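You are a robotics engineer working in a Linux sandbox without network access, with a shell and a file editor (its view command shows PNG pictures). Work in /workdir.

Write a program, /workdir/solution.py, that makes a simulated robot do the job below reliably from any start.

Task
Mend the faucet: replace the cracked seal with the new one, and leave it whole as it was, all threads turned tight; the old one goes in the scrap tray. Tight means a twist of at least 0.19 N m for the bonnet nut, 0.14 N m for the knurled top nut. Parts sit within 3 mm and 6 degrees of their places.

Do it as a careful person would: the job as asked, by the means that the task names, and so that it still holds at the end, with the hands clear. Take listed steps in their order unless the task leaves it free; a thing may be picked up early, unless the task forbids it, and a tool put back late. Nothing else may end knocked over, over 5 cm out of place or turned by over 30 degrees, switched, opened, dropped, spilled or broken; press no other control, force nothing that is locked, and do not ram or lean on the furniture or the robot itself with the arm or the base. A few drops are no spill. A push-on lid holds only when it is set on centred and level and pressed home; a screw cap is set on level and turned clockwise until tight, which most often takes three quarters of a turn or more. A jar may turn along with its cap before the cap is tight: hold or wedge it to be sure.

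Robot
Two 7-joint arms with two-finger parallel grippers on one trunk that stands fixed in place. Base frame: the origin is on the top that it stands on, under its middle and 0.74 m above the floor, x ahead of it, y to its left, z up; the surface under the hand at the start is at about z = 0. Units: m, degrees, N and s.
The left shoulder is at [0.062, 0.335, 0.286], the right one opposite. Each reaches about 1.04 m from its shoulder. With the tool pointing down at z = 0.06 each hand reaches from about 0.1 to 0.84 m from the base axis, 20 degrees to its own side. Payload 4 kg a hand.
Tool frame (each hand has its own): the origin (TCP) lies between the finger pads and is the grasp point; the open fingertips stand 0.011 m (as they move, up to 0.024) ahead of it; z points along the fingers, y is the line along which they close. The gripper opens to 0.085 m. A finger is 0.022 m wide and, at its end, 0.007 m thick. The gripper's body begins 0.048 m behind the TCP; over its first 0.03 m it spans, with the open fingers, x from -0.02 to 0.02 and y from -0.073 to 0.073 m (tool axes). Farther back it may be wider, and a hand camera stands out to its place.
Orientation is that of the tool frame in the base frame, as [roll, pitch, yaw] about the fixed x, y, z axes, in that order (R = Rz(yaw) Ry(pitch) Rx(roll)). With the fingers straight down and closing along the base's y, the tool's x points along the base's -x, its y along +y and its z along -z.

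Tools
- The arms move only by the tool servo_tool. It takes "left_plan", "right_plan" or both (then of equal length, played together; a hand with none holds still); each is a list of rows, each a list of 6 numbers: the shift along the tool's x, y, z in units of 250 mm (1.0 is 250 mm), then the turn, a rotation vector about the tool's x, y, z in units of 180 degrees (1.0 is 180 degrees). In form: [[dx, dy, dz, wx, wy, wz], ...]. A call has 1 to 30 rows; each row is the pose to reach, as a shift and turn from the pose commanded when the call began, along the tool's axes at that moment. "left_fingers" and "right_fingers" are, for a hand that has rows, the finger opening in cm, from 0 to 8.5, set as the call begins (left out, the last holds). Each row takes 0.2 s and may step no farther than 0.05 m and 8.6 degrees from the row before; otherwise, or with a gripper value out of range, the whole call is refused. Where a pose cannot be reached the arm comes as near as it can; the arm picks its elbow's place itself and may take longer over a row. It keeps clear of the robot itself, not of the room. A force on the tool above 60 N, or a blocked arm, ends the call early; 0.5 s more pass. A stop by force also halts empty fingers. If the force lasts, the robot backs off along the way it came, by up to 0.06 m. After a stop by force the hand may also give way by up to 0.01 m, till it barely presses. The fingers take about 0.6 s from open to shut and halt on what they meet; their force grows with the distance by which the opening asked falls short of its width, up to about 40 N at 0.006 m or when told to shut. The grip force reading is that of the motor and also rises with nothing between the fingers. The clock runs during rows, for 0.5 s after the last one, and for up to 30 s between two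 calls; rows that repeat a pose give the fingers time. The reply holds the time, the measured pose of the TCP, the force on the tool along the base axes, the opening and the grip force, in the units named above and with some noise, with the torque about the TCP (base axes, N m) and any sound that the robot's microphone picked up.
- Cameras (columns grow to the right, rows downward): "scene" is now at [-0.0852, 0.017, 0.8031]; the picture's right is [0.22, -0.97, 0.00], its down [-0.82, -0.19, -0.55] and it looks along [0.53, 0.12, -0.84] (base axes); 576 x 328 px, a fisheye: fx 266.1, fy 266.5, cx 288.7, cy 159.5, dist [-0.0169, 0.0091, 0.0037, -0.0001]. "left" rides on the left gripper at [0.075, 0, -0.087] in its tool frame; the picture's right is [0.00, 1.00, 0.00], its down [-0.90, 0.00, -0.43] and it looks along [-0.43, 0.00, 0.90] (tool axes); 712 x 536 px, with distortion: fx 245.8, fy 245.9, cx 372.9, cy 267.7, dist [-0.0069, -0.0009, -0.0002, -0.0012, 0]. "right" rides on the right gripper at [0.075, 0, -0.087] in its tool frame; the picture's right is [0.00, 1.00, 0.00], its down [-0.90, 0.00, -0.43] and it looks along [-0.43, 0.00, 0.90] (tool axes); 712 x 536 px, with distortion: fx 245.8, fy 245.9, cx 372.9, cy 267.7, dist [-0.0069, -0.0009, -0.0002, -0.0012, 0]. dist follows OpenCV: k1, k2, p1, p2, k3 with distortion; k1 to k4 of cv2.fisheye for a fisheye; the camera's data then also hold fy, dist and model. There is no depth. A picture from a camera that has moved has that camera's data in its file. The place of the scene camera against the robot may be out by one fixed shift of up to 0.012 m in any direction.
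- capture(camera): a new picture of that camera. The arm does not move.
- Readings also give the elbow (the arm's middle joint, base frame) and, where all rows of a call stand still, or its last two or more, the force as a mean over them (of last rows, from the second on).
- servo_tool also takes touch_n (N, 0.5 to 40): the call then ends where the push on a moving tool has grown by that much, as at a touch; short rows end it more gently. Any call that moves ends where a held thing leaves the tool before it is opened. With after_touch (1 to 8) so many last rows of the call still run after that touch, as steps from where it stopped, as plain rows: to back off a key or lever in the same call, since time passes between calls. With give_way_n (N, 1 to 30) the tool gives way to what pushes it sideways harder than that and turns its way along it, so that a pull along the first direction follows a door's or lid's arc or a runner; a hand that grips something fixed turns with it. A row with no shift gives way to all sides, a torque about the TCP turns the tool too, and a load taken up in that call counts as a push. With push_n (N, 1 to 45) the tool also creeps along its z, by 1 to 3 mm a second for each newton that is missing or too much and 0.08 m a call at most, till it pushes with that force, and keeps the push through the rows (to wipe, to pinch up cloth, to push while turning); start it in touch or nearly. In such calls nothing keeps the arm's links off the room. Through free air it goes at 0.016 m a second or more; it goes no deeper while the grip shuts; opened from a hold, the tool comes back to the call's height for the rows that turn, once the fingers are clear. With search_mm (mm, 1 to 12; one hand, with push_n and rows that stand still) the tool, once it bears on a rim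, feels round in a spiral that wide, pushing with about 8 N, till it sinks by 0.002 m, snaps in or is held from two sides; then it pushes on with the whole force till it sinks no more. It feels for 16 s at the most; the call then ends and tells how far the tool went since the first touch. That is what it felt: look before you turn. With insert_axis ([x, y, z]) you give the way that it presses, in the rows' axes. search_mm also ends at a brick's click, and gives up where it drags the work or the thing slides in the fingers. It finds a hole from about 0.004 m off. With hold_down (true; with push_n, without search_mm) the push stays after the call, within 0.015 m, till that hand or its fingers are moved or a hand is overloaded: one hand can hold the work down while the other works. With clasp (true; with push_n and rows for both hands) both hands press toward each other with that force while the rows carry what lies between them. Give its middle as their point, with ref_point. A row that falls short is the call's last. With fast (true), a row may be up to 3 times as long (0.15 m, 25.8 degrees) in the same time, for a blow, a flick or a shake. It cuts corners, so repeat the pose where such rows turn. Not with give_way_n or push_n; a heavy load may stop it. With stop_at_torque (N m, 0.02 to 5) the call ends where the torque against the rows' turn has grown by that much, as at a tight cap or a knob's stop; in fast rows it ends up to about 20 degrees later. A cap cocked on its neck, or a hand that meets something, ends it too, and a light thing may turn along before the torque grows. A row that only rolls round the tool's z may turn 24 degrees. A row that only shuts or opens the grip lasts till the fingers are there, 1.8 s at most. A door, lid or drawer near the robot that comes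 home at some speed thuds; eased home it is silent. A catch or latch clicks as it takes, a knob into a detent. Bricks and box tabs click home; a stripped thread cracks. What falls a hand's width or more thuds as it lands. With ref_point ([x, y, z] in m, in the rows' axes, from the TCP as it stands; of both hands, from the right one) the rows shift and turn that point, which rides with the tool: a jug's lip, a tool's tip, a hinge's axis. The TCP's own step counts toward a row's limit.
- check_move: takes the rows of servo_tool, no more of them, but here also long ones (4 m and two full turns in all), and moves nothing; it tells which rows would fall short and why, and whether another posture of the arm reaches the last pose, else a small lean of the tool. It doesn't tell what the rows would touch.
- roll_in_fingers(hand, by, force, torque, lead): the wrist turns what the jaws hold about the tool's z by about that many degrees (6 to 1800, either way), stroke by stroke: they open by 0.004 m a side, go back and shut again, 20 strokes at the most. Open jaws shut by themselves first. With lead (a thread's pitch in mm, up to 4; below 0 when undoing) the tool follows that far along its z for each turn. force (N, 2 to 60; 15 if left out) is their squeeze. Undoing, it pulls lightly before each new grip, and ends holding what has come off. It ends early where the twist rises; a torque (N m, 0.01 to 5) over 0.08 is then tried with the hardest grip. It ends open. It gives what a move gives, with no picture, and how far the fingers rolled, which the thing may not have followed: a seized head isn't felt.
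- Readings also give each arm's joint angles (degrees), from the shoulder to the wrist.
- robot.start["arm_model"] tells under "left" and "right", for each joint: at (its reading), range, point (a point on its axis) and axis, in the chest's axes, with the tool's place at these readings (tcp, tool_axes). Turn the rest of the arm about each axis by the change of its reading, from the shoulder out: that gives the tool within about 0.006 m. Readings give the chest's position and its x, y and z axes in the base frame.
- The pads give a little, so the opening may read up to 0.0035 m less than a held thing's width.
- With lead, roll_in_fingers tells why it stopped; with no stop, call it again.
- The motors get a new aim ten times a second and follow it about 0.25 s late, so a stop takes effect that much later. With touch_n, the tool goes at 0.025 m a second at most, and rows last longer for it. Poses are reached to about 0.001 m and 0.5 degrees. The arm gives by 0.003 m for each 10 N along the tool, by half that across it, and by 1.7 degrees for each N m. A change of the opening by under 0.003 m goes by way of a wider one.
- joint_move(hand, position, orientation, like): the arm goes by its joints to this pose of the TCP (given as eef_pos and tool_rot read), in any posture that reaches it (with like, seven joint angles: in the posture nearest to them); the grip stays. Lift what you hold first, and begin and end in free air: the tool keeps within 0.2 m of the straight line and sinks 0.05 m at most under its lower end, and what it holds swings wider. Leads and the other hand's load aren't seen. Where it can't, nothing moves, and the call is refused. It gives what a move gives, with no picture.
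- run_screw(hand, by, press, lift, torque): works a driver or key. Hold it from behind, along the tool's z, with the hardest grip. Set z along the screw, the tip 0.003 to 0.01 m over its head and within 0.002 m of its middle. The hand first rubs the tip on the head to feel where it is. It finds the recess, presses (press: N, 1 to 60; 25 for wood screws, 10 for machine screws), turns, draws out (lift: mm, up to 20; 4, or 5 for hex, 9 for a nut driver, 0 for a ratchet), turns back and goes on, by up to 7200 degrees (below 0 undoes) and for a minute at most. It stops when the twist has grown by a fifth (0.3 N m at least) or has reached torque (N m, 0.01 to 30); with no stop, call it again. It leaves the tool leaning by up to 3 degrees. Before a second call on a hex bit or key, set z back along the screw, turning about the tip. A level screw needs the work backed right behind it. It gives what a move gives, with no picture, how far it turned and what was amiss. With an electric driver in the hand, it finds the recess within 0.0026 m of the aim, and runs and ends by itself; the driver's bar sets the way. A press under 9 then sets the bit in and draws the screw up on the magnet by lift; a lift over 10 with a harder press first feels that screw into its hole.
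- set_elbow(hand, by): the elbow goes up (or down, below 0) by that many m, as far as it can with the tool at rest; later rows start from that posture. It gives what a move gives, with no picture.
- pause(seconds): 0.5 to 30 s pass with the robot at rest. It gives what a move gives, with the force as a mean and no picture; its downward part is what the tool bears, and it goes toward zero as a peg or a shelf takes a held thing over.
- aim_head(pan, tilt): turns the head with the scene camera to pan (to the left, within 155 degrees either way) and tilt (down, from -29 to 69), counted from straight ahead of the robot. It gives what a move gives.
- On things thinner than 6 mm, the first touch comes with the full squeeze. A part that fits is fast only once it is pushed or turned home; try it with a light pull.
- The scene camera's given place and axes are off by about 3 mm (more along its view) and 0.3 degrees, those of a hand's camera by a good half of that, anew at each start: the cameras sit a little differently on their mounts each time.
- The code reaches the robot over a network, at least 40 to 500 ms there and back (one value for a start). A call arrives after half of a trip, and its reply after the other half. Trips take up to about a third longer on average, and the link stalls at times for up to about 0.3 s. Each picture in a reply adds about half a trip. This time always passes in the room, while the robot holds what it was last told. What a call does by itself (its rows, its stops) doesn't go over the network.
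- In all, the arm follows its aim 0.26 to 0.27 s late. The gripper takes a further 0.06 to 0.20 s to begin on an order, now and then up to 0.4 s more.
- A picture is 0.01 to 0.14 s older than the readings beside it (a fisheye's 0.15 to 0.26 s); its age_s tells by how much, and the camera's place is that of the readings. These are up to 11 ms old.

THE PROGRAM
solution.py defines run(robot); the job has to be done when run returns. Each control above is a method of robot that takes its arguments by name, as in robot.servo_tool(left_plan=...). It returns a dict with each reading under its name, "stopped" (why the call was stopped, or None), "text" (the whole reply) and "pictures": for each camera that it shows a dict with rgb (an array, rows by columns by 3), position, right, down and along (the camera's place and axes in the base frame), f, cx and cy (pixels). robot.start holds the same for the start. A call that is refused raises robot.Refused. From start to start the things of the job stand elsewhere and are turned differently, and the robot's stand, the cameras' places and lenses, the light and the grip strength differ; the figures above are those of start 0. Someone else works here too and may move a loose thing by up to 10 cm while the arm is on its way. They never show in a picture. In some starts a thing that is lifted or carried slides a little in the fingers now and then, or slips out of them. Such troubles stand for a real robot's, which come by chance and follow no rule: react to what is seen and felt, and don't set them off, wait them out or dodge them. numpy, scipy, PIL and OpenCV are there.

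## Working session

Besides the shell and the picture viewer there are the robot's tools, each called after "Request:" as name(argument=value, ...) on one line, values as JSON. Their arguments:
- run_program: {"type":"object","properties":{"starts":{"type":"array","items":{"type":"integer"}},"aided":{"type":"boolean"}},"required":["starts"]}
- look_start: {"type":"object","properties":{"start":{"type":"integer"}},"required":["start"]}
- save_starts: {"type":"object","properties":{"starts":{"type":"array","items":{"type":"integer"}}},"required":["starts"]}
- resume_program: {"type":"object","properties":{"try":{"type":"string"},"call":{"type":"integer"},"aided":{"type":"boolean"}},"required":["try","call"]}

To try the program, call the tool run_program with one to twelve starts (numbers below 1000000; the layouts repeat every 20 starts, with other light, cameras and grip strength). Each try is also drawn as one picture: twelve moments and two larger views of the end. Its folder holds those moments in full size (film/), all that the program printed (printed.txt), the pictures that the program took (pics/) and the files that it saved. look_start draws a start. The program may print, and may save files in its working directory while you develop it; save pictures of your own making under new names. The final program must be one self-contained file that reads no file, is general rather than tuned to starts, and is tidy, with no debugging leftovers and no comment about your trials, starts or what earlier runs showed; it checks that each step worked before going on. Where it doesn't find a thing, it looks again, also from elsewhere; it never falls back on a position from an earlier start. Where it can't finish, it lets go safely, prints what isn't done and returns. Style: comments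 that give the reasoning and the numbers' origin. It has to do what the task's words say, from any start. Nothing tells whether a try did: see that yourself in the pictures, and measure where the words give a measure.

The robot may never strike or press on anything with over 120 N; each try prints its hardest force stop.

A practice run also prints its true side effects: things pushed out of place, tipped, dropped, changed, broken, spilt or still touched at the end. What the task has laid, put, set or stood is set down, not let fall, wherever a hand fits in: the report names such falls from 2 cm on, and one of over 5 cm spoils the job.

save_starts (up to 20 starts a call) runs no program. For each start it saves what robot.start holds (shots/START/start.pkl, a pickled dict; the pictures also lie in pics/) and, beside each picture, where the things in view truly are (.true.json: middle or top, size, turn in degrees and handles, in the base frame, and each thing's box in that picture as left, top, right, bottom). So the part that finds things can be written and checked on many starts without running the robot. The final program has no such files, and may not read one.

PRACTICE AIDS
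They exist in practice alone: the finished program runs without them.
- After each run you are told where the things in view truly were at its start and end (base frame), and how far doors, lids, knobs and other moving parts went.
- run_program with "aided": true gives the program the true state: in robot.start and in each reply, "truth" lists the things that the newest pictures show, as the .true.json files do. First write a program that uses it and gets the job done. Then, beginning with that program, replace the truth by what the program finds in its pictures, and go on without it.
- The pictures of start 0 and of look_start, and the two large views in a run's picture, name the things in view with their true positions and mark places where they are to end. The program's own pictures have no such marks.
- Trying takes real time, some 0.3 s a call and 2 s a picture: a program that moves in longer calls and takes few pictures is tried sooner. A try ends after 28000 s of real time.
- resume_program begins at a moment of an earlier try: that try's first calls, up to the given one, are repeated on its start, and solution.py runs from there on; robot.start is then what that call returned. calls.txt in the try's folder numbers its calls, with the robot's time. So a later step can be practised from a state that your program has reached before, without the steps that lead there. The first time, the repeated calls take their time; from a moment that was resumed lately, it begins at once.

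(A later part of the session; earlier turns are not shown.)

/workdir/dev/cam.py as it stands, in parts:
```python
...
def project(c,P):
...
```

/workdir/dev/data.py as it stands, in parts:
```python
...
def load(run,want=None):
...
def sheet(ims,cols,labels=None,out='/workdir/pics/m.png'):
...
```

```bash
cd /workdir/src; cat d_job.py
```

```text
# ---------------------------------------------------------------- the job

STROKE = 376.0  # 16 rows of roll; half of it either way is within the wrist's range
FIRST_STROKE = 232.0  # a full call of rows that also shift


def search_pattern(reach):
    """Offsets (along the pads, across them) to try for a hole; the pads leave more doubt along them."""
    points = [(0.0014 * (i + j % 2 / 2), 0.0012 * j) for i in range(-8, 9) for j in range(-2, 3)]
    return sorted((p for p in points if abs(p[0]) <= reach), key=lambda p: np.hypot(p[0], 2.5 * p[1]))


@dataclass
class Hold:
    """A part in the hand: its foot in the tool frame, and the hand's tilt at which it is level."""
    part: Part
    foot: np.ndarray
    tilt: float
    width: float


class Job:
    def __init__(self, robot):
        self.robot = robot
        self.arm, self.idle_arm = Arm(robot, "left"), Arm(robot, "right")
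        self.bench = Bench()
        self.eyes = Eyes(robot, self.arm, self.bench)
        self.hold = None

    # ------------------------------------------------------------ getting to know the place

    def survey(self):
        arm, bench = self.arm, self.bench
        for hand in (self.idle_arm, arm):
            hand.rise(max(hand.aim[0][2], 0.40))
            side = np.sign(hand.shoulder[1])
            hand.travel(np.array([0.33, 0.33 * side, 0.42]), 90 - 45 * side)
        arm.wind(0)
        arm.lift_elbow()
        self.eyes.survey()
        self.feel_axis()

    def feel_axis(self):
        """Two grips on the top nut, a quarter turn apart: each pulls the hand onto the post's axis."""
        arm, bench, nut = self.arm, self.bench, self.bench.parts["top nut"]
        for yaw in (bench.heading + 270, bench.heading):
            grasp = grasp_point(nut, bench.place(0, 0, nut.seat), yaw, 0)
            arm.travel(grasp + 0.022 * UP, yaw, fingers=nut.opening)
            if arm.move(grasp, touch_n=5):
                raise Trouble("the hand does not get down beside the top nut")
            arm.grip(0)
            if abs(arm.width - 2 * nut.radius) > 0.003:
                raise Trouble("the top nut is not where the pictures show it")
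            across = at_height(arm.rot[:, 1], 0)
            bench.axis = bench.axis + across * (across @ (arm.pos + 0.016 * arm.rot[:, 2] - bench.axis))
            arm.grip(nut.opening)
            arm.rise(grasp[2] + 0.022)

    # ------------------------------------------------------------ holding and carrying

    def tcp_for(self, foot, yaw):
        return foot - pointing(yaw, self.hold.tilt) @ self.hold.foot

    def held_foot(self):
        return self.arm.pos + self.arm.rot @ self.hold.foot

    def shut_on(self, part, foot, tilt):
        """Shuts the fingers, and says whether their width is that of the part."""
        arm = self.arm
        arm.grip(0)
        expected = TUBE_WIDTH if part.name == "spout" else 2 * part.radius
        if abs(arm.width - expected) > 0.0035:
            return False
        self.hold = Hold(part, arm.rot.T @ (foot - arm.pos) * [1, 0, 1], tilt, arm.width)
        return True

    def let_go(self):
        self.arm.grip(0.04 if self.hold.part.name == "spout" else self.hold.part.narrow_opening)
        self.hold = None

    def check_hold(self):
        if self.arm.width < self.hold.width - 0.006:
            raise Dropped

    def carry(self, foot, yaw):
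        """Takes the held part up and across to carrying height over `foot`."""
        if self.arm.aim[0][2] < CARRY - 0.005:
            self.arm.rise(CARRY)
            self.check_hold()
        self.arm.travel(at_height(self.tcp_for(foot, yaw), CARRY), yaw, self.hold.tilt)
        self.check_hold()

    def lower(self, foot, yaw, step=0.045, **options):
        stop = self.arm.move(self.tcp_for(foot, yaw), pointing(yaw, self.hold.tilt), step, **options)
        self.check_hold()
        return stop

    def hand_gap(self, part, tcp, yaw, tilt):
        points = tcp + hand_points(part.narrow_opening if self.hold else part.opening) @ pointing(yaw, tilt).T
        return clearance(points, self.bench.obstacles(part, np.linalg.norm((tcp - self.bench.axis)[:2]) < 0.02))

    def choose_yaw(self, part, foot, tilt, yaws, least_gap=0.004):
        """The yaw, earliest in `yaws` among equals, at which the hand has room and the arm reaches."""
        gaps = [min(self.hand_gap(part, grasp_point(part, foot, yaw, tilt), yaw, tilt), 0.012) for yaw in yaws]
        for k in np.argsort(-np.round(gaps, 3), kind="stable"):
            tcp = grasp_point(part, foot, yaws[k], tilt)
            if gaps[k] < least_gap:
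                break
            if self.arm.reaches(tcp, yaws[k], tilt, CARRY):
                return yaws[k]
        return None

    def yaws_near(self, yaw):
        return [yaw + turn for turn in sorted(range(-165, 181, 15), key=abs)]

    # ------------------------------------------------------------ on the table

    def set_down(self, foot, yaw, floor=0.0):
        """Lowers the held part until it stands on what is under it, and lets go."""
        self.carry(foot, yaw)
        self.eyes.note("over spot", self.hold)
        self.lower(at_height(foot, floor + 0.022), yaw)
        self.eyes.note("near spot", self.hold)
        self.lower(at_height(foot, floor + 0.003), yaw, touch_n=5)
        self.lower(at_height(foot, floor - 0.004), yaw, 0.0015, touch_n=3)
        stood = self.held_foot()
        self.let_go()
        return stood

    def park(self, tilts=(0,)):
        """Stands the held part on a free spot, over which the hand can also come with `tilts`."""
        part, tilt = self.hold.part, self.hold.tilt
        yaws = self.yaws_near(yaw_of(self.arm.aim[1]))
        for spot in self.bench.free_spots(part, self.arm.shoulder)[:120:2]:
            fitting = [yaw for yaw in yaws if part.name != "lever" or self.lever_fits(spot, yaw + 180)]
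            yaw = self.choose_yaw(part, spot, tilt, fitting, 0.012)
            if yaw is None or any(self.choose_yaw(part, spot, t, yaws, 0.012) is None for t in tilts if t != tilt):
                continue
            part.spot, part.heading = at_height(self.set_down(spot, yaw), 0), yaw + 180
            self.arm.rise(self.arm.aim[0][2] + 0.05)
            self.eyes.note("parked", None, part)
            self.arm.rise(CARRY)
            return
        raise Trouble(f"no free spot for the {part.name}")

    def lever_fits(self, spot, heading):
        tip = spot + 0.06 * rot_z(heading)[:, 0]
        return clearance(tip[None], self.bench.obstacles() + self.bench.kept_free()) > 0.02

    def choose_grasp(self, part, tilt, yaws):
        """(yaw, tilt) for a part on the table. Where the tilt that is wanted has no room or reach,
        another one serves to move the part to a better spot first."""
        upright = np.allclose(self.arm.drawn_in(at_height(part.spot, CARRY)), at_height(part.spot, CARRY))
        for used, gap in ((tilt, 0.004), (0, 0.004), (-25, 0.004), (-FAR_LEAN, 0.004), (0, -0.004)):
            yaw = self.choose_yaw(part, part.spot, used, yaws, gap) if upright or used < 0 else None
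            if yaw is not None:
                return yaw, used
        raise Trouble(f"the hand has no room at the {part.name}")

    def pick(self, part, tilt, next_yaw):
        """Takes a part from the table, wherever it lies now."""
        arm = self.arm
        for _ in range(6):
            if part.spot is None:
                self.eyes.search(part)
            yaws = [part.heading + 180] if part.name == "lever" else self.yaws_near(next_yaw)
            yaw, used = self.choose_grasp(part, tilt, yaws)
            arm.travel(at_height(part.spot, CARRY), yaw, min(used, 0), fingers=part.opening)
            self.eyes.note("high over", None, part)
            arm.rise(0.085)
            expected = part.spot
            if not self.eyes.locate(part) or np.linalg.norm(part.spot - expected) > 0.008:
                arm.rise(CARRY)
                continue
            yaw = part.heading + 180 if part.name == "lever" else yaw
            grasp = grasp_point(part, part.spot, yaw, used)
            arm.move(grasp + (part.height + 0.006) * UP, pointing(yaw, used), rest=2)
            self.eyes.note("just over", None, part)
            if arm.move(grasp, touch_n=5) and arm.pos[2] > grasp[2] + 0.003 or not self.shut_on(part, part.spot, used):
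                arm.grip(part.opening)
                arm.rise(CARRY)
                continue
            part.spot = None
            self.eyes.note("gripped", self.hold)
            arm.rise(grasp[2] + 0.04)
            self.check_hold()
            self.eyes.note("lifted", self.hold)
            if used == tilt:
                return
            self.park((0, tilt))
        raise Trouble(f"the {part.name} could not be picked up")

    # ------------------------------------------------------------ on the faucet

    def work_yaw(self, part):
        """The lever is gripped by its flats; a leaning hand comes from the side away from the lever."""
        if part.name == "lever":
            return self.bench.heading - 90
        if not part.tilt:
            return self.bench.heading + 90
        foot, yaws = self.bench.place(0, 0, part.seat), self.yaws_near(self.bench.heading + 90)[:7]
        yaw = self.choose_yaw(part, foot, part.tilt, yaws, 0.0)
        if yaw is None:
            raise Trouble(f"the hand has no room to lean at the post")
        return yaw

    def reach_for(self, part, yaw):
        """Grips a part where it sits on the faucet."""
        arm, foot = self.arm, self.bench.place(0, 0, part.seat)
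        grasp = grasp_point(part, foot, yaw, part.tilt)
        arm.travel(at_height(grasp, CARRY), yaw, part.tilt, fingers=part.opening)
        self.eyes.note("before", None, part)
        arm.move(grasp + (part.height + 0.004) * UP, rest=2)
        if arm.move(grasp, touch_n=5) and arm.pos[2] > grasp[2] + 0.003:
            raise Trouble(f"the hand does not get down beside the {part.name}")
        if not self.shut_on(part, foot, part.tilt):
            raise Trouble(f"the {part.name} is not in its place")
        self.eyes.note("gripped on", self.hold)

    def draw_off(self, yaw):
        """Lifts the held part off the post, slowly while the post still guides it."""
        part = self.hold.part
        if self.lower(self.bench.place(0, 0, part.entry + 0.006), yaw, touch_n=15):
            raise Trouble(f"the {part.name} does not come off")
        self.arm.rise(CARRY)
        self.check_hold()
        self.eyes.note("drawn off", self.hold)

    def take_off(self, part):
        yaw = self.work_yaw(part)
        self.reach_for(part, yaw)
        self.draw_off(yaw)

    def slide_on(self, yaw, depth, touch=6.0):
        """Lowers the held part onto the post until its foot is at `depth`.
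        Where it stands on a rim, it is lifted a little and tried again close by."""
        arm, part = self.arm, self.hold.part
        self.eyes.note("over post", self.hold)
        self.lower(self.bench.place(0, 0, 0.134), yaw, rest=2)
        self.eyes.note("at tip", self.hold)
        self.lower(self.bench.place(0, 0, part.entry + 0.005), yaw, touch_n=touch)
        self.eyes.note("at entry", self.hold)
        for along, across in search_pattern(0.006):
            aim = self.bench.axis + rot_z(yaw) @ [along, across, 0]
            self.lower(at_height(aim, self.held_foot()[2] + (0.003 if along or across else 0)), yaw)
            inside = max(depth - 0.002, part.entry - 0.006)
            self.lower(at_height(aim, inside), yaw, 0.00025 * touch, touch_n=touch)
            self.eyes.log(f"tap {part.name} {along:.4f} {across:.4f} foot {self.held_foot().round(4)}")
            if self.held_foot()[2] < max(depth + 0.0015, part.entry - 0.003):
                break
        else:
            raise Trouble(f"the {part.name} does not go onto the post")
        stalls = 0
        while self.held_foot()[2] > depth + 0.0012 and stalls < 3:
            # The post has pulled the hand into line; following it keeps the part from binding.
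            foot = self.held_foot()
            if foot[2] > depth + 0.006:
                self.lower(at_height(foot, depth + 0.004), yaw, touch_n=touch * (1.5 + stalls / 2))
            else:
                self.lower(at_height(foot, depth - 0.003), yaw, 0.0015, touch_n=touch * (1 + stalls / 2))
            stalls = stalls + 1 if self.held_foot()[2] > foot[2] - 0.0005 else 0
            self.eyes.log(f"slide {part.name} foot {self.held_foot().round(4)}")
        self.eyes.note("seated", self.hold)
        if self.held_foot()[2] > depth + 0.004:
            raise Trouble(f"the {part.name} does not slide down to its seat")

    def put_on(self, part, bias=0.0):
        yaw = self.work_yaw(part) + bias
        self.pick(part, part.tilt, yaw)
        self.carry(self.bench.axis, yaw)
        self.slide_on(yaw, part.seat)
        self.let_go()
        self.arm.rise(CARRY)
        self.eyes.note("after", None, part)

    # ------------------------------------------------------------ threads

    def on_axis(self, part, foot_z):
        return grasp_point(part, self.bench.place(0, 0, foot_z), 0, 0)

    def roll_back(self, part, foot_z, angle):
        """Opens a little, and rolls the hand round the nut for the next stroke."""
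        poses = [self.arm.aim] + straight(self.arm.aim, self.on_axis(part, foot_z))
        self.arm.play(poses + rolled(poses[-1], angle), 2 * part.radius + 0.011, rest=0)

    def pull_meets_thread(self):
        """A 4 mm lift: the arm's give turns that into 8 N or more while the thread holds."""
        arm = self.arm
        start = arm.pos
        arm.move(at_height(arm.aim[0], start[2] + 0.004), rest=3, bound=True)
        self.eyes.log(f"pull dz {arm.pos[2] - start[2]:.4f} F {arm.force}")
        return arm.force[2] < -4.0

    def unscrew(self, part):
        arm, foot_z = self.arm, part.seat
        arm.travel(at_height(self.bench.axis, CARRY), yaw_of(arm.aim[1]), fingers=part.opening)
        arm.wind(STROKE / 2)
        self.reach_for(part, yaw_of(arm.aim[1]))
        rise = part.pitch * STROKE / 360
        for stroke in range(1, 13):
            # The hand pulls a little, by what the nut will rise in this stroke.
            pulled = self.on_axis(part, foot_z + rise)
            arm.play([arm.aim] + [(pulled, R) for _, R in [arm.aim] + rolled(arm.aim, -STROKE)], 0, bound=True)
            foot_z = min(foot_z + rise, part.seat + THREAD_TURNS * part.pitch)
            if stroke * STROKE > (THREAD_TURNS - 0.5) * 360 and not self.pull_meets_thread():
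                self.check_hold()
                self.draw_off(yaw_of(arm.aim[1]))
                return
            self.roll_back(part, foot_z, STROKE)
        raise Trouble(f"the {part.name} does not come loose")

    def screw_on(self, part):
        arm, start_z = self.arm, part.seat + THREAD_TURNS * part.pitch
        self.pick(part, 0, yaw_of(arm.aim[1]))
        self.carry(self.bench.axis, yaw_of(arm.aim[1]))
        arm.wind(-STROKE / 2)
        self.slide_on(yaw_of(arm.aim[1]), start_z + 0.0005, touch=4.0)
        # The nut may sit off the hand's axis, so the first stroke goes round the post's.
        centre = self.bench.axis
        pressed, R = at_height(arm.pos, arm.pos[2] - 0.0015), arm.aim[1]
        first = [(centre + rot_z(-a) @ (pressed - centre), rot_z(-a) @ R) for a in np.arange(0, FIRST_STROKE + 1, 8.0)]
        stop = arm.play(first, rest=0, bound=True, stop_at_torque=0.11)
        self.eyes.log(f"first stroke {stop}")
        if stop or not self.pull_meets_thread():
            raise Trouble(f"the {part.name} does not take its thread")
        turned = FIRST_STROKE
        for stroke in range(8):
            foot_z = max(start_z - part.pitch * turned / 360, part.seat)
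            self.roll_back(part, foot_z, -min(turned, STROKE))
            pressed = self.on_axis(part, foot_z - part.pitch)
            poses = [arm.aim] * 2 + [(pressed, R) for _, R in [arm.aim] + rolled(arm.aim, STROKE)]
            stop = arm.play(poses, 0, rest=0, bound=True, stop_at_torque=0.11)
            self.eyes.log(f"stroke {stroke} {stop}")
            if stop:
                self.tighten(part)
                break
            turned += STROKE
        else:
            raise Trouble(f"the {part.name} does not get tight")
        self.let_go()
        arm.rise(CARRY)
        self.eyes.note("after", None, part)

    def tighten(self, part):
        """Turns on in steps of 4 degrees, reading the twist at rest after each."""
        arm, twists = self.arm, []
        for _ in range(25):
            if arm.winding() > 200:
                self.roll_back(part, part.seat, -120)
                arm.grip(0)
            arm.play(rolled(arm.aim, 4), rest=3, bound=True)
            twists.append(arm.torque[2])
            self.eyes.log(f"twist {twists[-1]}")
            if twists[-1] > part.twist + 0.08 or len(twists) > 1 and np.mean(twists[-2:]) > part.twist:
                return
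        if np.mean(twists[-5:]) < 1.2 * part.least_twist:
            raise Trouble(f"the {part.name} does not get tight")

    # ------------------------------------------------------------ the spout

    def tube_grasp(self, on_peg, grip):
        """(TCP, yaw, tilt) for a grip on the tube, and the hub's foot."""
        bench, (turn, tilt) = self.bench, grip
        heading = bench.heading + SPOUT_PARKED * on_peg
        if on_peg:
            # The pads' ends go as far past the tube as the table lets them.
            foot, sag, depth = bench.place(PEG) + rot_z(heading) @ FOOT_ON_PEG, SAG_ON_PEG, 0.0115
        else:
            foot, sag, depth = bench.place(0, 0, bench.parts["spout"].seat + 0.0005), SAG_ON_POST, 0.016
        tube = foot + rot_z(heading) @ rot_y(sag) @ TUBE_GRIP
        yaw, tilt = heading + turn, tilt + (sag if turn else -sag)
        return (tube - pointing(yaw, tilt)[:, 2] * (tip_ahead(TUBE_WIDTH) - depth), yaw, tilt), foot

    def choose_tube_grip(self):
        """Best, the hand leans over the tube, with the camera right above the hub. Close to the
        shoulder the arm cannot fold that far, and the hand stands the other way round."""
        for grip in ((0, -25), (180, -10), (180, 0)):
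            if all(self.arm.reaches(*self.tube_grasp(on_peg, grip)[0], CARRY) for on_peg in (False, True)):
                return grip
        raise Trouble("the spout is out of reach")

    def grip_tube(self):
        arm, spout = self.arm, self.bench.parts["spout"]
        (grasp, yaw, tilt), hub = self.tube_grasp(self.bench.spout_on_peg, self.tube_grip)
        arm.travel(at_height(grasp, CARRY), yaw, tilt, fingers=0.04)
        self.eyes.note("before", None, spout)
        arm.move(grasp + 0.03 * UP, rest=2)
        self.eyes.note("just over", None, spout)
        if arm.move(grasp, touch_n=5) and arm.pos[2] > grasp[2] + 0.003:
            raise Trouble("the hand does not get down beside the spout")
        if not self.shut_on(spout, hub, self.tube_grip[1]):
            raise Trouble("the spout is not in its place")
        self.eyes.note("gripped", self.hold)

    def spout_to_peg(self):
        bench, spout = self.bench, self.bench.parts["spout"]
        self.tube_grip = self.choose_tube_grip()
        self.grip_tube()
        self.draw_off(bench.heading + self.tube_grip[0])
        yaw = bench.heading + self.tube_grip[0] + SPOUT_PARKED
        self.carry(bench.place(PEG), yaw)
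        self.eyes.note("over peg", self.hold)
        self.lower(bench.place(PEG, 0, PEG_TOP + 0.008), yaw)
        self.lower(bench.place(PEG, 0, BOARD_TOP + 0.003), yaw, touch_n=3)
        self.lower(bench.place(PEG, 0, BOARD_TOP - 0.002), yaw, 0.001, touch_n=3)
        if self.held_foot()[2] > BOARD_TOP + 0.006:
            raise Trouble("the spout does not go onto its peg")
        self.let_go()
        bench.spout_on_peg = True
        self.arm.rise(CARRY)
        self.eyes.note("after", None, spout)

    def spout_to_post(self):
        bench, spout = self.bench, self.bench.parts["spout"]
        self.grip_tube()
        self.arm.rise(self.arm.aim[0][2] + 0.045, step=0.01)
        bench.spout_on_peg = False
        self.eyes.note("lifted", self.hold)
        yaw = bench.heading + self.tube_grip[0] + 2
        self.carry(bench.axis, yaw)
        self.slide_on(yaw, spout.seat, touch=3.5)
        self.let_go()
        self.arm.rise(CARRY)
        self.eyes.note("after", None, spout)

    # ------------------------------------------------------------ the old seal

    def tray_pose(self, seal, tilt):
        """A spot in the tray and a yaw at which the hand gets there; the tray's middle if it can."""
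        bench = self.bench
        outward = bearing(bench.tray - self.arm.shoulder)
        nearer = rot_z(bench.tray_heading + 90 * round(wrap(outward + 180 - bench.tray_heading) / 90))[:, 0]
        for shift in (0, 0.012, 0.02):
            spot = at_height(bench.tray + shift * nearer, TRAY_FLOOR)
            yaw = self.choose_yaw(seal, spot, tilt, self.yaws_near(yaw_of(self.arm.aim[1])))
            if yaw is not None:
                return spot, yaw
        return None

    def scrap(self):
        seal = self.bench.parts["old seal"]
        goal = self.tray_pose(seal, self.hold.tilt)
        if goal is None:
            # A far tray is reached with the camera on top, so the seal is gripped anew.
            self.park((0, -FAR_LEAN))
            self.pick(seal, -FAR_LEAN, bearing(self.bench.tray - self.arm.shoulder) + 180)
            self.arm.rise(CARRY)
            goal = self.tray_pose(seal, self.hold.tilt)
        if goal is None:
            raise Trouble("the tray is out of reach")
        self.set_down(*goal, TRAY_FLOOR)
        self.arm.rise(CARRY)
        self.eyes.note("after", None, seal)
        back = at_height(self.bench.axis, CARRY)
        self.arm.travel(back, yaw_of(self.arm.aim[1]))

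    # ------------------------------------------------------------ all of it

    def mend(self):
        parts = self.bench.parts
        self.survey()
        for name in ("top nut", "lever", "dome", "bonnet", "ring"):
            (self.unscrew if parts[name].pitch else self.take_off)(parts[name])
            self.park()
        self.spout_to_peg()
        self.take_off(parts["old seal"])
        self.scrap()
        self.put_on(parts["new seal"])
        self.spout_to_post()
        self.put_on(parts["ring"])
        self.screw_on(parts["bonnet"])
        self.put_on(parts["dome"])
        self.put_on(parts["lever"], bias=2)
        self.screw_on(parts["top nut"])
        self.arm.travel(self.bench.place(0, -0.1, 0.28), yaw_of(self.arm.aim[1]), fingers=0.085)
        self.eyes.note("end", None)
```

```bash
cd /workdir; cat dev/data.py dev/cam.py dev/lg.sh dev/fk.sh; ls dev runs | head -120; du -sh runs; df -h . | tail -1; cat start0/pics/000_left.json
```

```text
import pickle, cv2, numpy as np, glob, os
from PIL import Image, ImageDraw
def load(run,want=None):
    p=f'/workdir/runs/{run}/data.pk'
    if os.path.exists(p+'l'): D=pickle.load(open(p+'l','rb'))
    else:
        D=[]; f=open(p+'s','rb')
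        while True:
            try: D.append(pickle.load(f))
            except EOFError: break
    D=[d for d in D if want is None or want(d)]
    for d in D:
        c=d['cam']; c['rgb']=cv2.imdecode(np.frombuffer(c['rgb'],np.uint8),1); d['run']=run
        for k in ('position','right','down','along','dist'): c[k]=np.array(c[k],float)
        d['T']={}
        for t in d.get('truth') or []: d['T'].setdefault(t['name'],{}).update(t)
    return D
def sheet(ims,cols,labels=None,out='/workdir/pics/m.png'):
    w=max(i.shape[1] for i in ims); h=max(i.shape[0] for i in ims)
    S=Image.new('RGB',(w*cols,h*((len(ims)+cols-1)//cols)))
    for k,a in enumerate(ims):
        a=Image.fromarray(np.ascontiguousarray(a))
        if labels: ImageDraw.Draw(a).text((3,3),str(labels[k]),fill=(255,255,0))
        S.paste(a,((k%cols)*w,(k//cols)*h))
    S.save(out)
import numpy as np, cv2, json, glob
from PIL import Image
def load(path):
    c=json.load(open(path[:-4]+'.json')); c={k:(np.array(v) if isinstance(v,list) else v) for k,v in c.items()}
    c['rgb']=np.array(Image.open(path).convert('RGB')); return c
def pic(run,n): return load(sorted(glob.glob(f'/workdir/runs/{run}*/pics/{n}*.png'))[0])
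def project(c,P):
    d=np.asarray(P,float)-c['position']
    z=d@c['along']; x=d@c['right']/z; y=d@c['down']/z
    k=c['dist']
    if c['model']=='fisheye':
        r=np.hypot(x,y)+1e-12; t=np.arctan(r); s=t*(1+k[0]*t**2+k[1]*t**4+k[2]*t**6+k[3]*t**8)/r
        x,y=x*s,y*s
    else:
        r2=x*x+y*y; s=1+k[0]*r2+k[1]*r2**2+k[4]*r2**3
        x,y=x*s+2*k[2]*x*y+k[3]*(r2+2*x*x), y*s+k[2]*(r2+2*y*y)+2*k[3]*x*y
    return np.stack([c['cx']+c['f']*x,c['cy']+c['fy']*y],-1)
def rect(c,o,u,v,ur,vr,res):
    a=np.arange(ur[0],ur[1],res); b=np.arange(vr[1],vr[0],-res)
    P=np.array(o)+a[None,:,None]*np.array(u)+b[:,None,None]*np.array(v)
    uv=project(c,P).astype(np.float32)
    im=cv2.remap(c['rgb'],uv[...,0],uv[...,1],cv2.INTER_CUBIC)
    for t in np.arange(np.ceil(ur[0]*100),ur[1]*100):
        x=int(round((t/100-ur[0])/res)); im[::4,x:x+1]=(0,255,255); cv2.putText(im,f'{int(t*10)}',(x+1,10),0,0.35,(255,255,0))
    for t in np.arange(np.ceil(vr[0]*100),vr[1]*100):
        y=int(round((vr[1]-t/100)/res)); im[y:y+1,::4]=(0,255,255); cv2.putText(im,f'{int(t*10)}',(0,y-1),0,0.35,(255,255,0))
    return im
#!/bin/bash
# lg.sh run pattern [n]
grep -E "$2" /workdir/runs/$1/log.txt | sed 's/ J7=.*//; s/left hand//; s/  */ /g' | cut -c1-${4:-210} | tail -${3:-40}
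cd /workdir/dev; (python3 fake.py 0 1 2 3 4 5 6 7 8 9 > /tmp/f1.txt 2>&1 & python3 fake.py 10 11 12 13 14 15 16 17 18 19 > /tmp/f2.txt 2>&1; wait); cat /tmp/f1.txt /tmp/f2.txt | sed 's/   set //g; s/ tilt 0.0//g; s/ tilt 0//g; s/ yaw / /g; s/  */ /g; s/np.float64//g; s/top nut.*cracked seal \(.*cracked\)/\1/; s/top nut.*cracked/cracked/' | cut -c1-330
dev:
cam.py
data.py
e1.py
e2.py
e3.py
e4.py
e5.py
e6.py
e7.py
e8.py
e9.py
fake.py
fk.sh
kin.py
last.sh
lg.sh
lib0.py
lib1.py
lib2.py
mont.py
s1.py
s2.py
s3.py
slides.py
t_ik.py

runs:
002_start0
003_start0
004_start0
005_start0
006_start0
007_start0
008_start0
009_start0
010_start0
011_start0
012_start1
012_start12
012_start13
012_start14
012_start16
012_start17
012_start19
012_start2
012_start3
012_start4
012_start5
012_start9
013_start9
014_start0
015_start20
015_start21
015_start22
015_start23
015_start24
015_start25
015_start29
015_start33
015_start35
015_start36
015_start37
015_start39
016_start22
016_start26
016_start27
016_start28
016_start30
016_start31
016_start32
016_start34
016_start35
016_start38
016_start42
016_start43
1.8G	runs
/dev/vda        252G  3.2G   78G   4% /
{"position": [0.2599, 0.1706, 0.4694], "right": [-0.001, 1.0, -0.0], "down": [0.9026, 0.001, 0.4305], "along": [0.4305, 0.0004, -0.9026], "f": 245.8, "cx": 372.9, "cy": 267.7, "fy": 245.9, "dist": [-0.0069, -0.0009, -0.0002, -0.0012, 0], "model": "radial", "age_s": 0.046}
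```

```bash
cd /workdir/dev; cat > /tmp/v1.py <<'E'
import sys; sys.path.insert(0,'/workdir/dev')
import cam
from data import *
D=load('016_start43',lambda d:d['tag'] in('scene','high','v45','v135') or (d['tag'] in ('high over','locate') and d['part'] in('dome',)))
sheet([d['cam']['rgb'] for d in D],2,[d['tag']+' '+str(d['part']) for d in D])
print(D[0]['truth'])
E
python3 /tmp/v1.py
```

```text
[{'name': 'new seal', 'centre': [0.624, -0.03, 0.005], 'size': [0.048, 0.048, 0.01], 'yaw': 77.0, 'tilt': 0, 'foot_top_z': [0.0, 0.01]}, {'name': 'swivel spout', 'centre': [0.581, 0.06, 0.055], 'size': [0.185, 0.049, 0.073], 'yaw': -180.0, 'tilt': 1, 'foot_top_z': [0.017, 0.092]}, {'name': 'glide ring', 'centre': [0.649, 0.06, 0.059], 'size': [0.047, 0.047, 0.011], 'yaw': -180.0, 'tilt': 1, 'foot_top_z': [0.053, 0.065]}, {'name': 'dome trim', 'centre': [0.65, 0.06, 0.094], 'size': [0.048, 0.048, 0.017], 'yaw': -180.0, 'tilt': 0, 'foot_top_z': [0.086, 0.103]}, {'name': 'faucet lever', 'centre': [0.65, 0.03, 0.111], 'size': [0.023, 0.084, 0.017], 'yaw': -180.0, 'tilt': 1, 'foot_top_z': [0.102, 0.12]}, {'name': 'bonnet nut', 'centre': [0.65, 0.06, 0.079], 'size': [0.05, 0.05, 0.028], 'yaw': -180.0, 'tilt': 0, 'foot_top_z': [0.064, 0.093]}, {'name': 'knurled top nut', 'centre': [0.65, 0.06, 0.129], 'size': [0.024, 0.024, 0.017], 'yaw': -180.0, 'tilt': 0, 'foot_top_z': [0.12, 0.137]}, {'name': 'cracked seal', 'centre': [0.65, 0.06, 0.014], 'size': [0.048, 0.048, 0.01], 'yaw': -180.0, 'tilt': 1, 'foot_top_z': [0.009, 0.02]}, {'name': 'scrap tray', 'top': [0.92, 0.06, 0.004], 'size': [0.11, 0.09], 'yaw': -180.0}]
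```

View /workdir/pics/m.png

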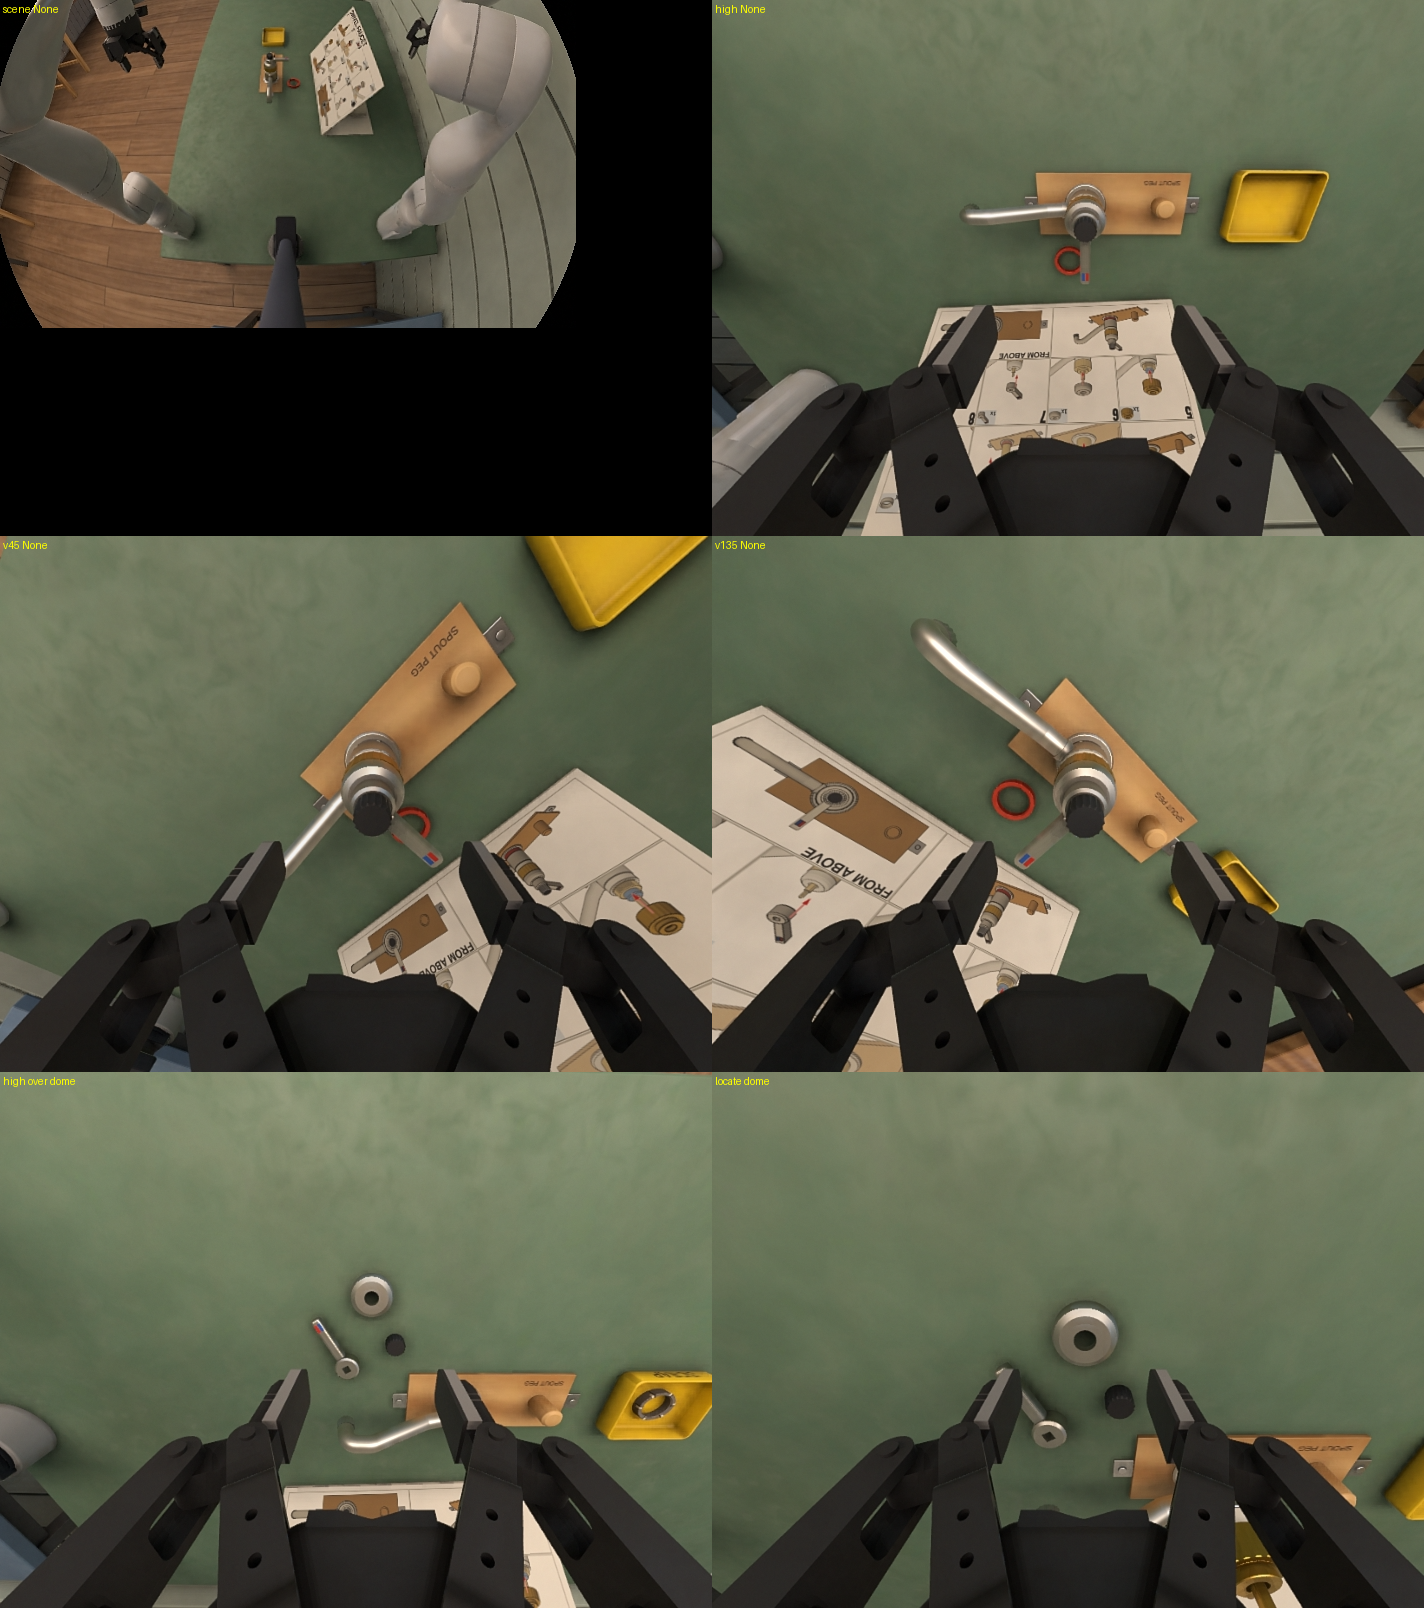

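```bash
cd /workdir/dev; cat > /tmp/v2.py <<'E'
import sys; sys.path.insert(0,'/workdir/dev')
import cam
from data import *
N={'top nut':'knurled top nut','lever':'faucet lever','dome':'dome trim','bonnet nut':'bonnet nut','glide ring':'glide ring','spout':'swivel spout','cracked seal':'cracked seal','new seal':'new seal'}
D=load('016_start43',lambda d:(d['tag'] in('just over',) or d['tag']=='over post' ) )
ims=[];lb=[]
for d in D:
    t=d['T'].get(N[d['part']])
    if not t: continue
    uv=cam.project(d['cam'],t['centre']); h=85 if d['part']!='spout' else 170
    im=cv2.getRectSubPix(d['cam']['rgb'],(2*h,2*h),tuple(map(float,uv)))
    ims.append(cv2.resize(im,(340,340),interpolation=cv2.INTER_CUBIC)); lb.append(d['tag']+' '+d['part'])
    if d['part']=='spout': print(d['tag'],d['F'])
sheet(ims,4,lb)
E
python3 /tmp/v2.py; bash lg.sh 016_start43 "spout" 14 200
```

```text
just over [ 0.2 -0.5  0.1]
just over [ 0.2  0.2 -0.5]
over post [-0.5 -0.5 -1.8]
c183 t=379.4 PIC after spout true [0.742, 0.132, 0.027] yaw 105.0 tilt 17 | p=[0.7464, 0.1145, 0.191] F=[-0.1, 1.0, 0.3] T=[0.01, -0.02, 0.0] w=0.0402
c317 t=538.5 PIC before spout true [0.742, 0.132, 0.027] yaw 105.0 tilt 17 | p=[0.744, 0.1205, 0.1902] F=[0.6, 0.8, -0.5] T=[-0.01, 0.01, 0.0] w=0.0405
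c319 t=540.4 PIC just over spout true [0.742, 0.132, 0.027] yaw 105.0 tilt 17 | p=[0.7414, 0.1207, 0.0582] F=[0.2, 0.2, -0.5] T=[0.02, -0.01, -0.01] w=0.0405
c322 t=544.1 PIC gripped spout true [0.741, 0.132, 0.027] yaw 105.0 tilt 17 inhand [0.9, -0.1, 0.8] | p=[0.7441, 0.12, 0.0284] F=[0.7, 1.0, 0.3] T=[-0.09, 0.0, 0.01] w=0.019
c324 t=546.2 PIC lifted spout true [0.742, 0.131, 0.073] yaw 105.0 tilt 17 inhand [0.7, -0.8, 0.8] | p=[0.7444, 0.119, 0.0743] F=[-0.5, 0.6, -3.4] T=[-0.01, -0.03, 0.0] w=0.019
c327 t=552.4 PIC over post spout true [0.586, 0.057, 0.199] yaw -177.0 tilt 15 inhand [-4.2, -0.6, 6.8] | p=[0.5932, 0.0567, 0.1906] F=[-0.5, -0.5, -1.8] T=[0.0, -0.01, -0.02] w=0.019
c329 t=553.9 PIC at tip spout true [0.585, 0.058, 0.177] yaw -177.0 tilt 15 inhand [-3.4, -0.6, 7.5] | p=[0.593, 0.0577, 0.1679] F=[-0.9, -0.3, -2.3] T=[0.02, -0.02, -0.02] w=0.019
c331 t=556.8 PIC at entry spout true [0.586, 0.056, 0.138] yaw -177.0 tilt 14 inhand [-3.8, -0.3, 6.3] | p=[0.5936, 0.056, 0.1302] F=[1.2, 0.6, -1.6] T=[0.07, -0.01, 0.01] w=0.019
c333 t=561.5 tap spout 0.0000 0.0000 foot [0.6506 0.0599 0.086 ] | p=[0.593, 0.0578, 0.1203] F=[0.2, -0.7, -1.1] T=[0.01, -0.11, -0.03] w=0.019
c335 t=568.2 tap spout -0.0014 0.0000 foot [0.6522 0.0605 0.0687] | p=[0.5945, 0.0583, 0.1029] F=[2.7, 0.8, -1.8] T=[-0.01, -0.13, 0.02] w=0.019
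c336 t=571.0 slide spout foot [0.652 0.0598 0.0219] | p=[0.5945, 0.0581, 0.0565] F=[-2.2, -1.8, -1.6] T=[0.02, -0.08, -0.11] w=0.019
c337 t=572.3 slide spout foot [0.6515 0.0603 0.0198] | p=[0.5941, 0.0583, 0.0545] F=[-0.7, -1.5, -2.1] T=[0.01, -0.04, -0.05] w=0.019
c338 t=572.3 PIC seated spout true [0.582, 0.058, 0.057] yaw -178.0 tilt 2 inhand [0.7, -0.1, 0.8] | p=[0.5941, 0.0583, 0.0545] F=[-0.7, -1.5, -2.1] T=[0.01, -0.04, -0.05] w=0.019
c341 t=575.3 PIC after spout true [0.581, 0.058, 0.054] yaw -178.0 tilt 2 | p=[0.5931, 0.0578, 0.1911] F=[-0.5, 0.2, -0.3] T=[-0.03, -0.01, -0.04] w=0.0402
```

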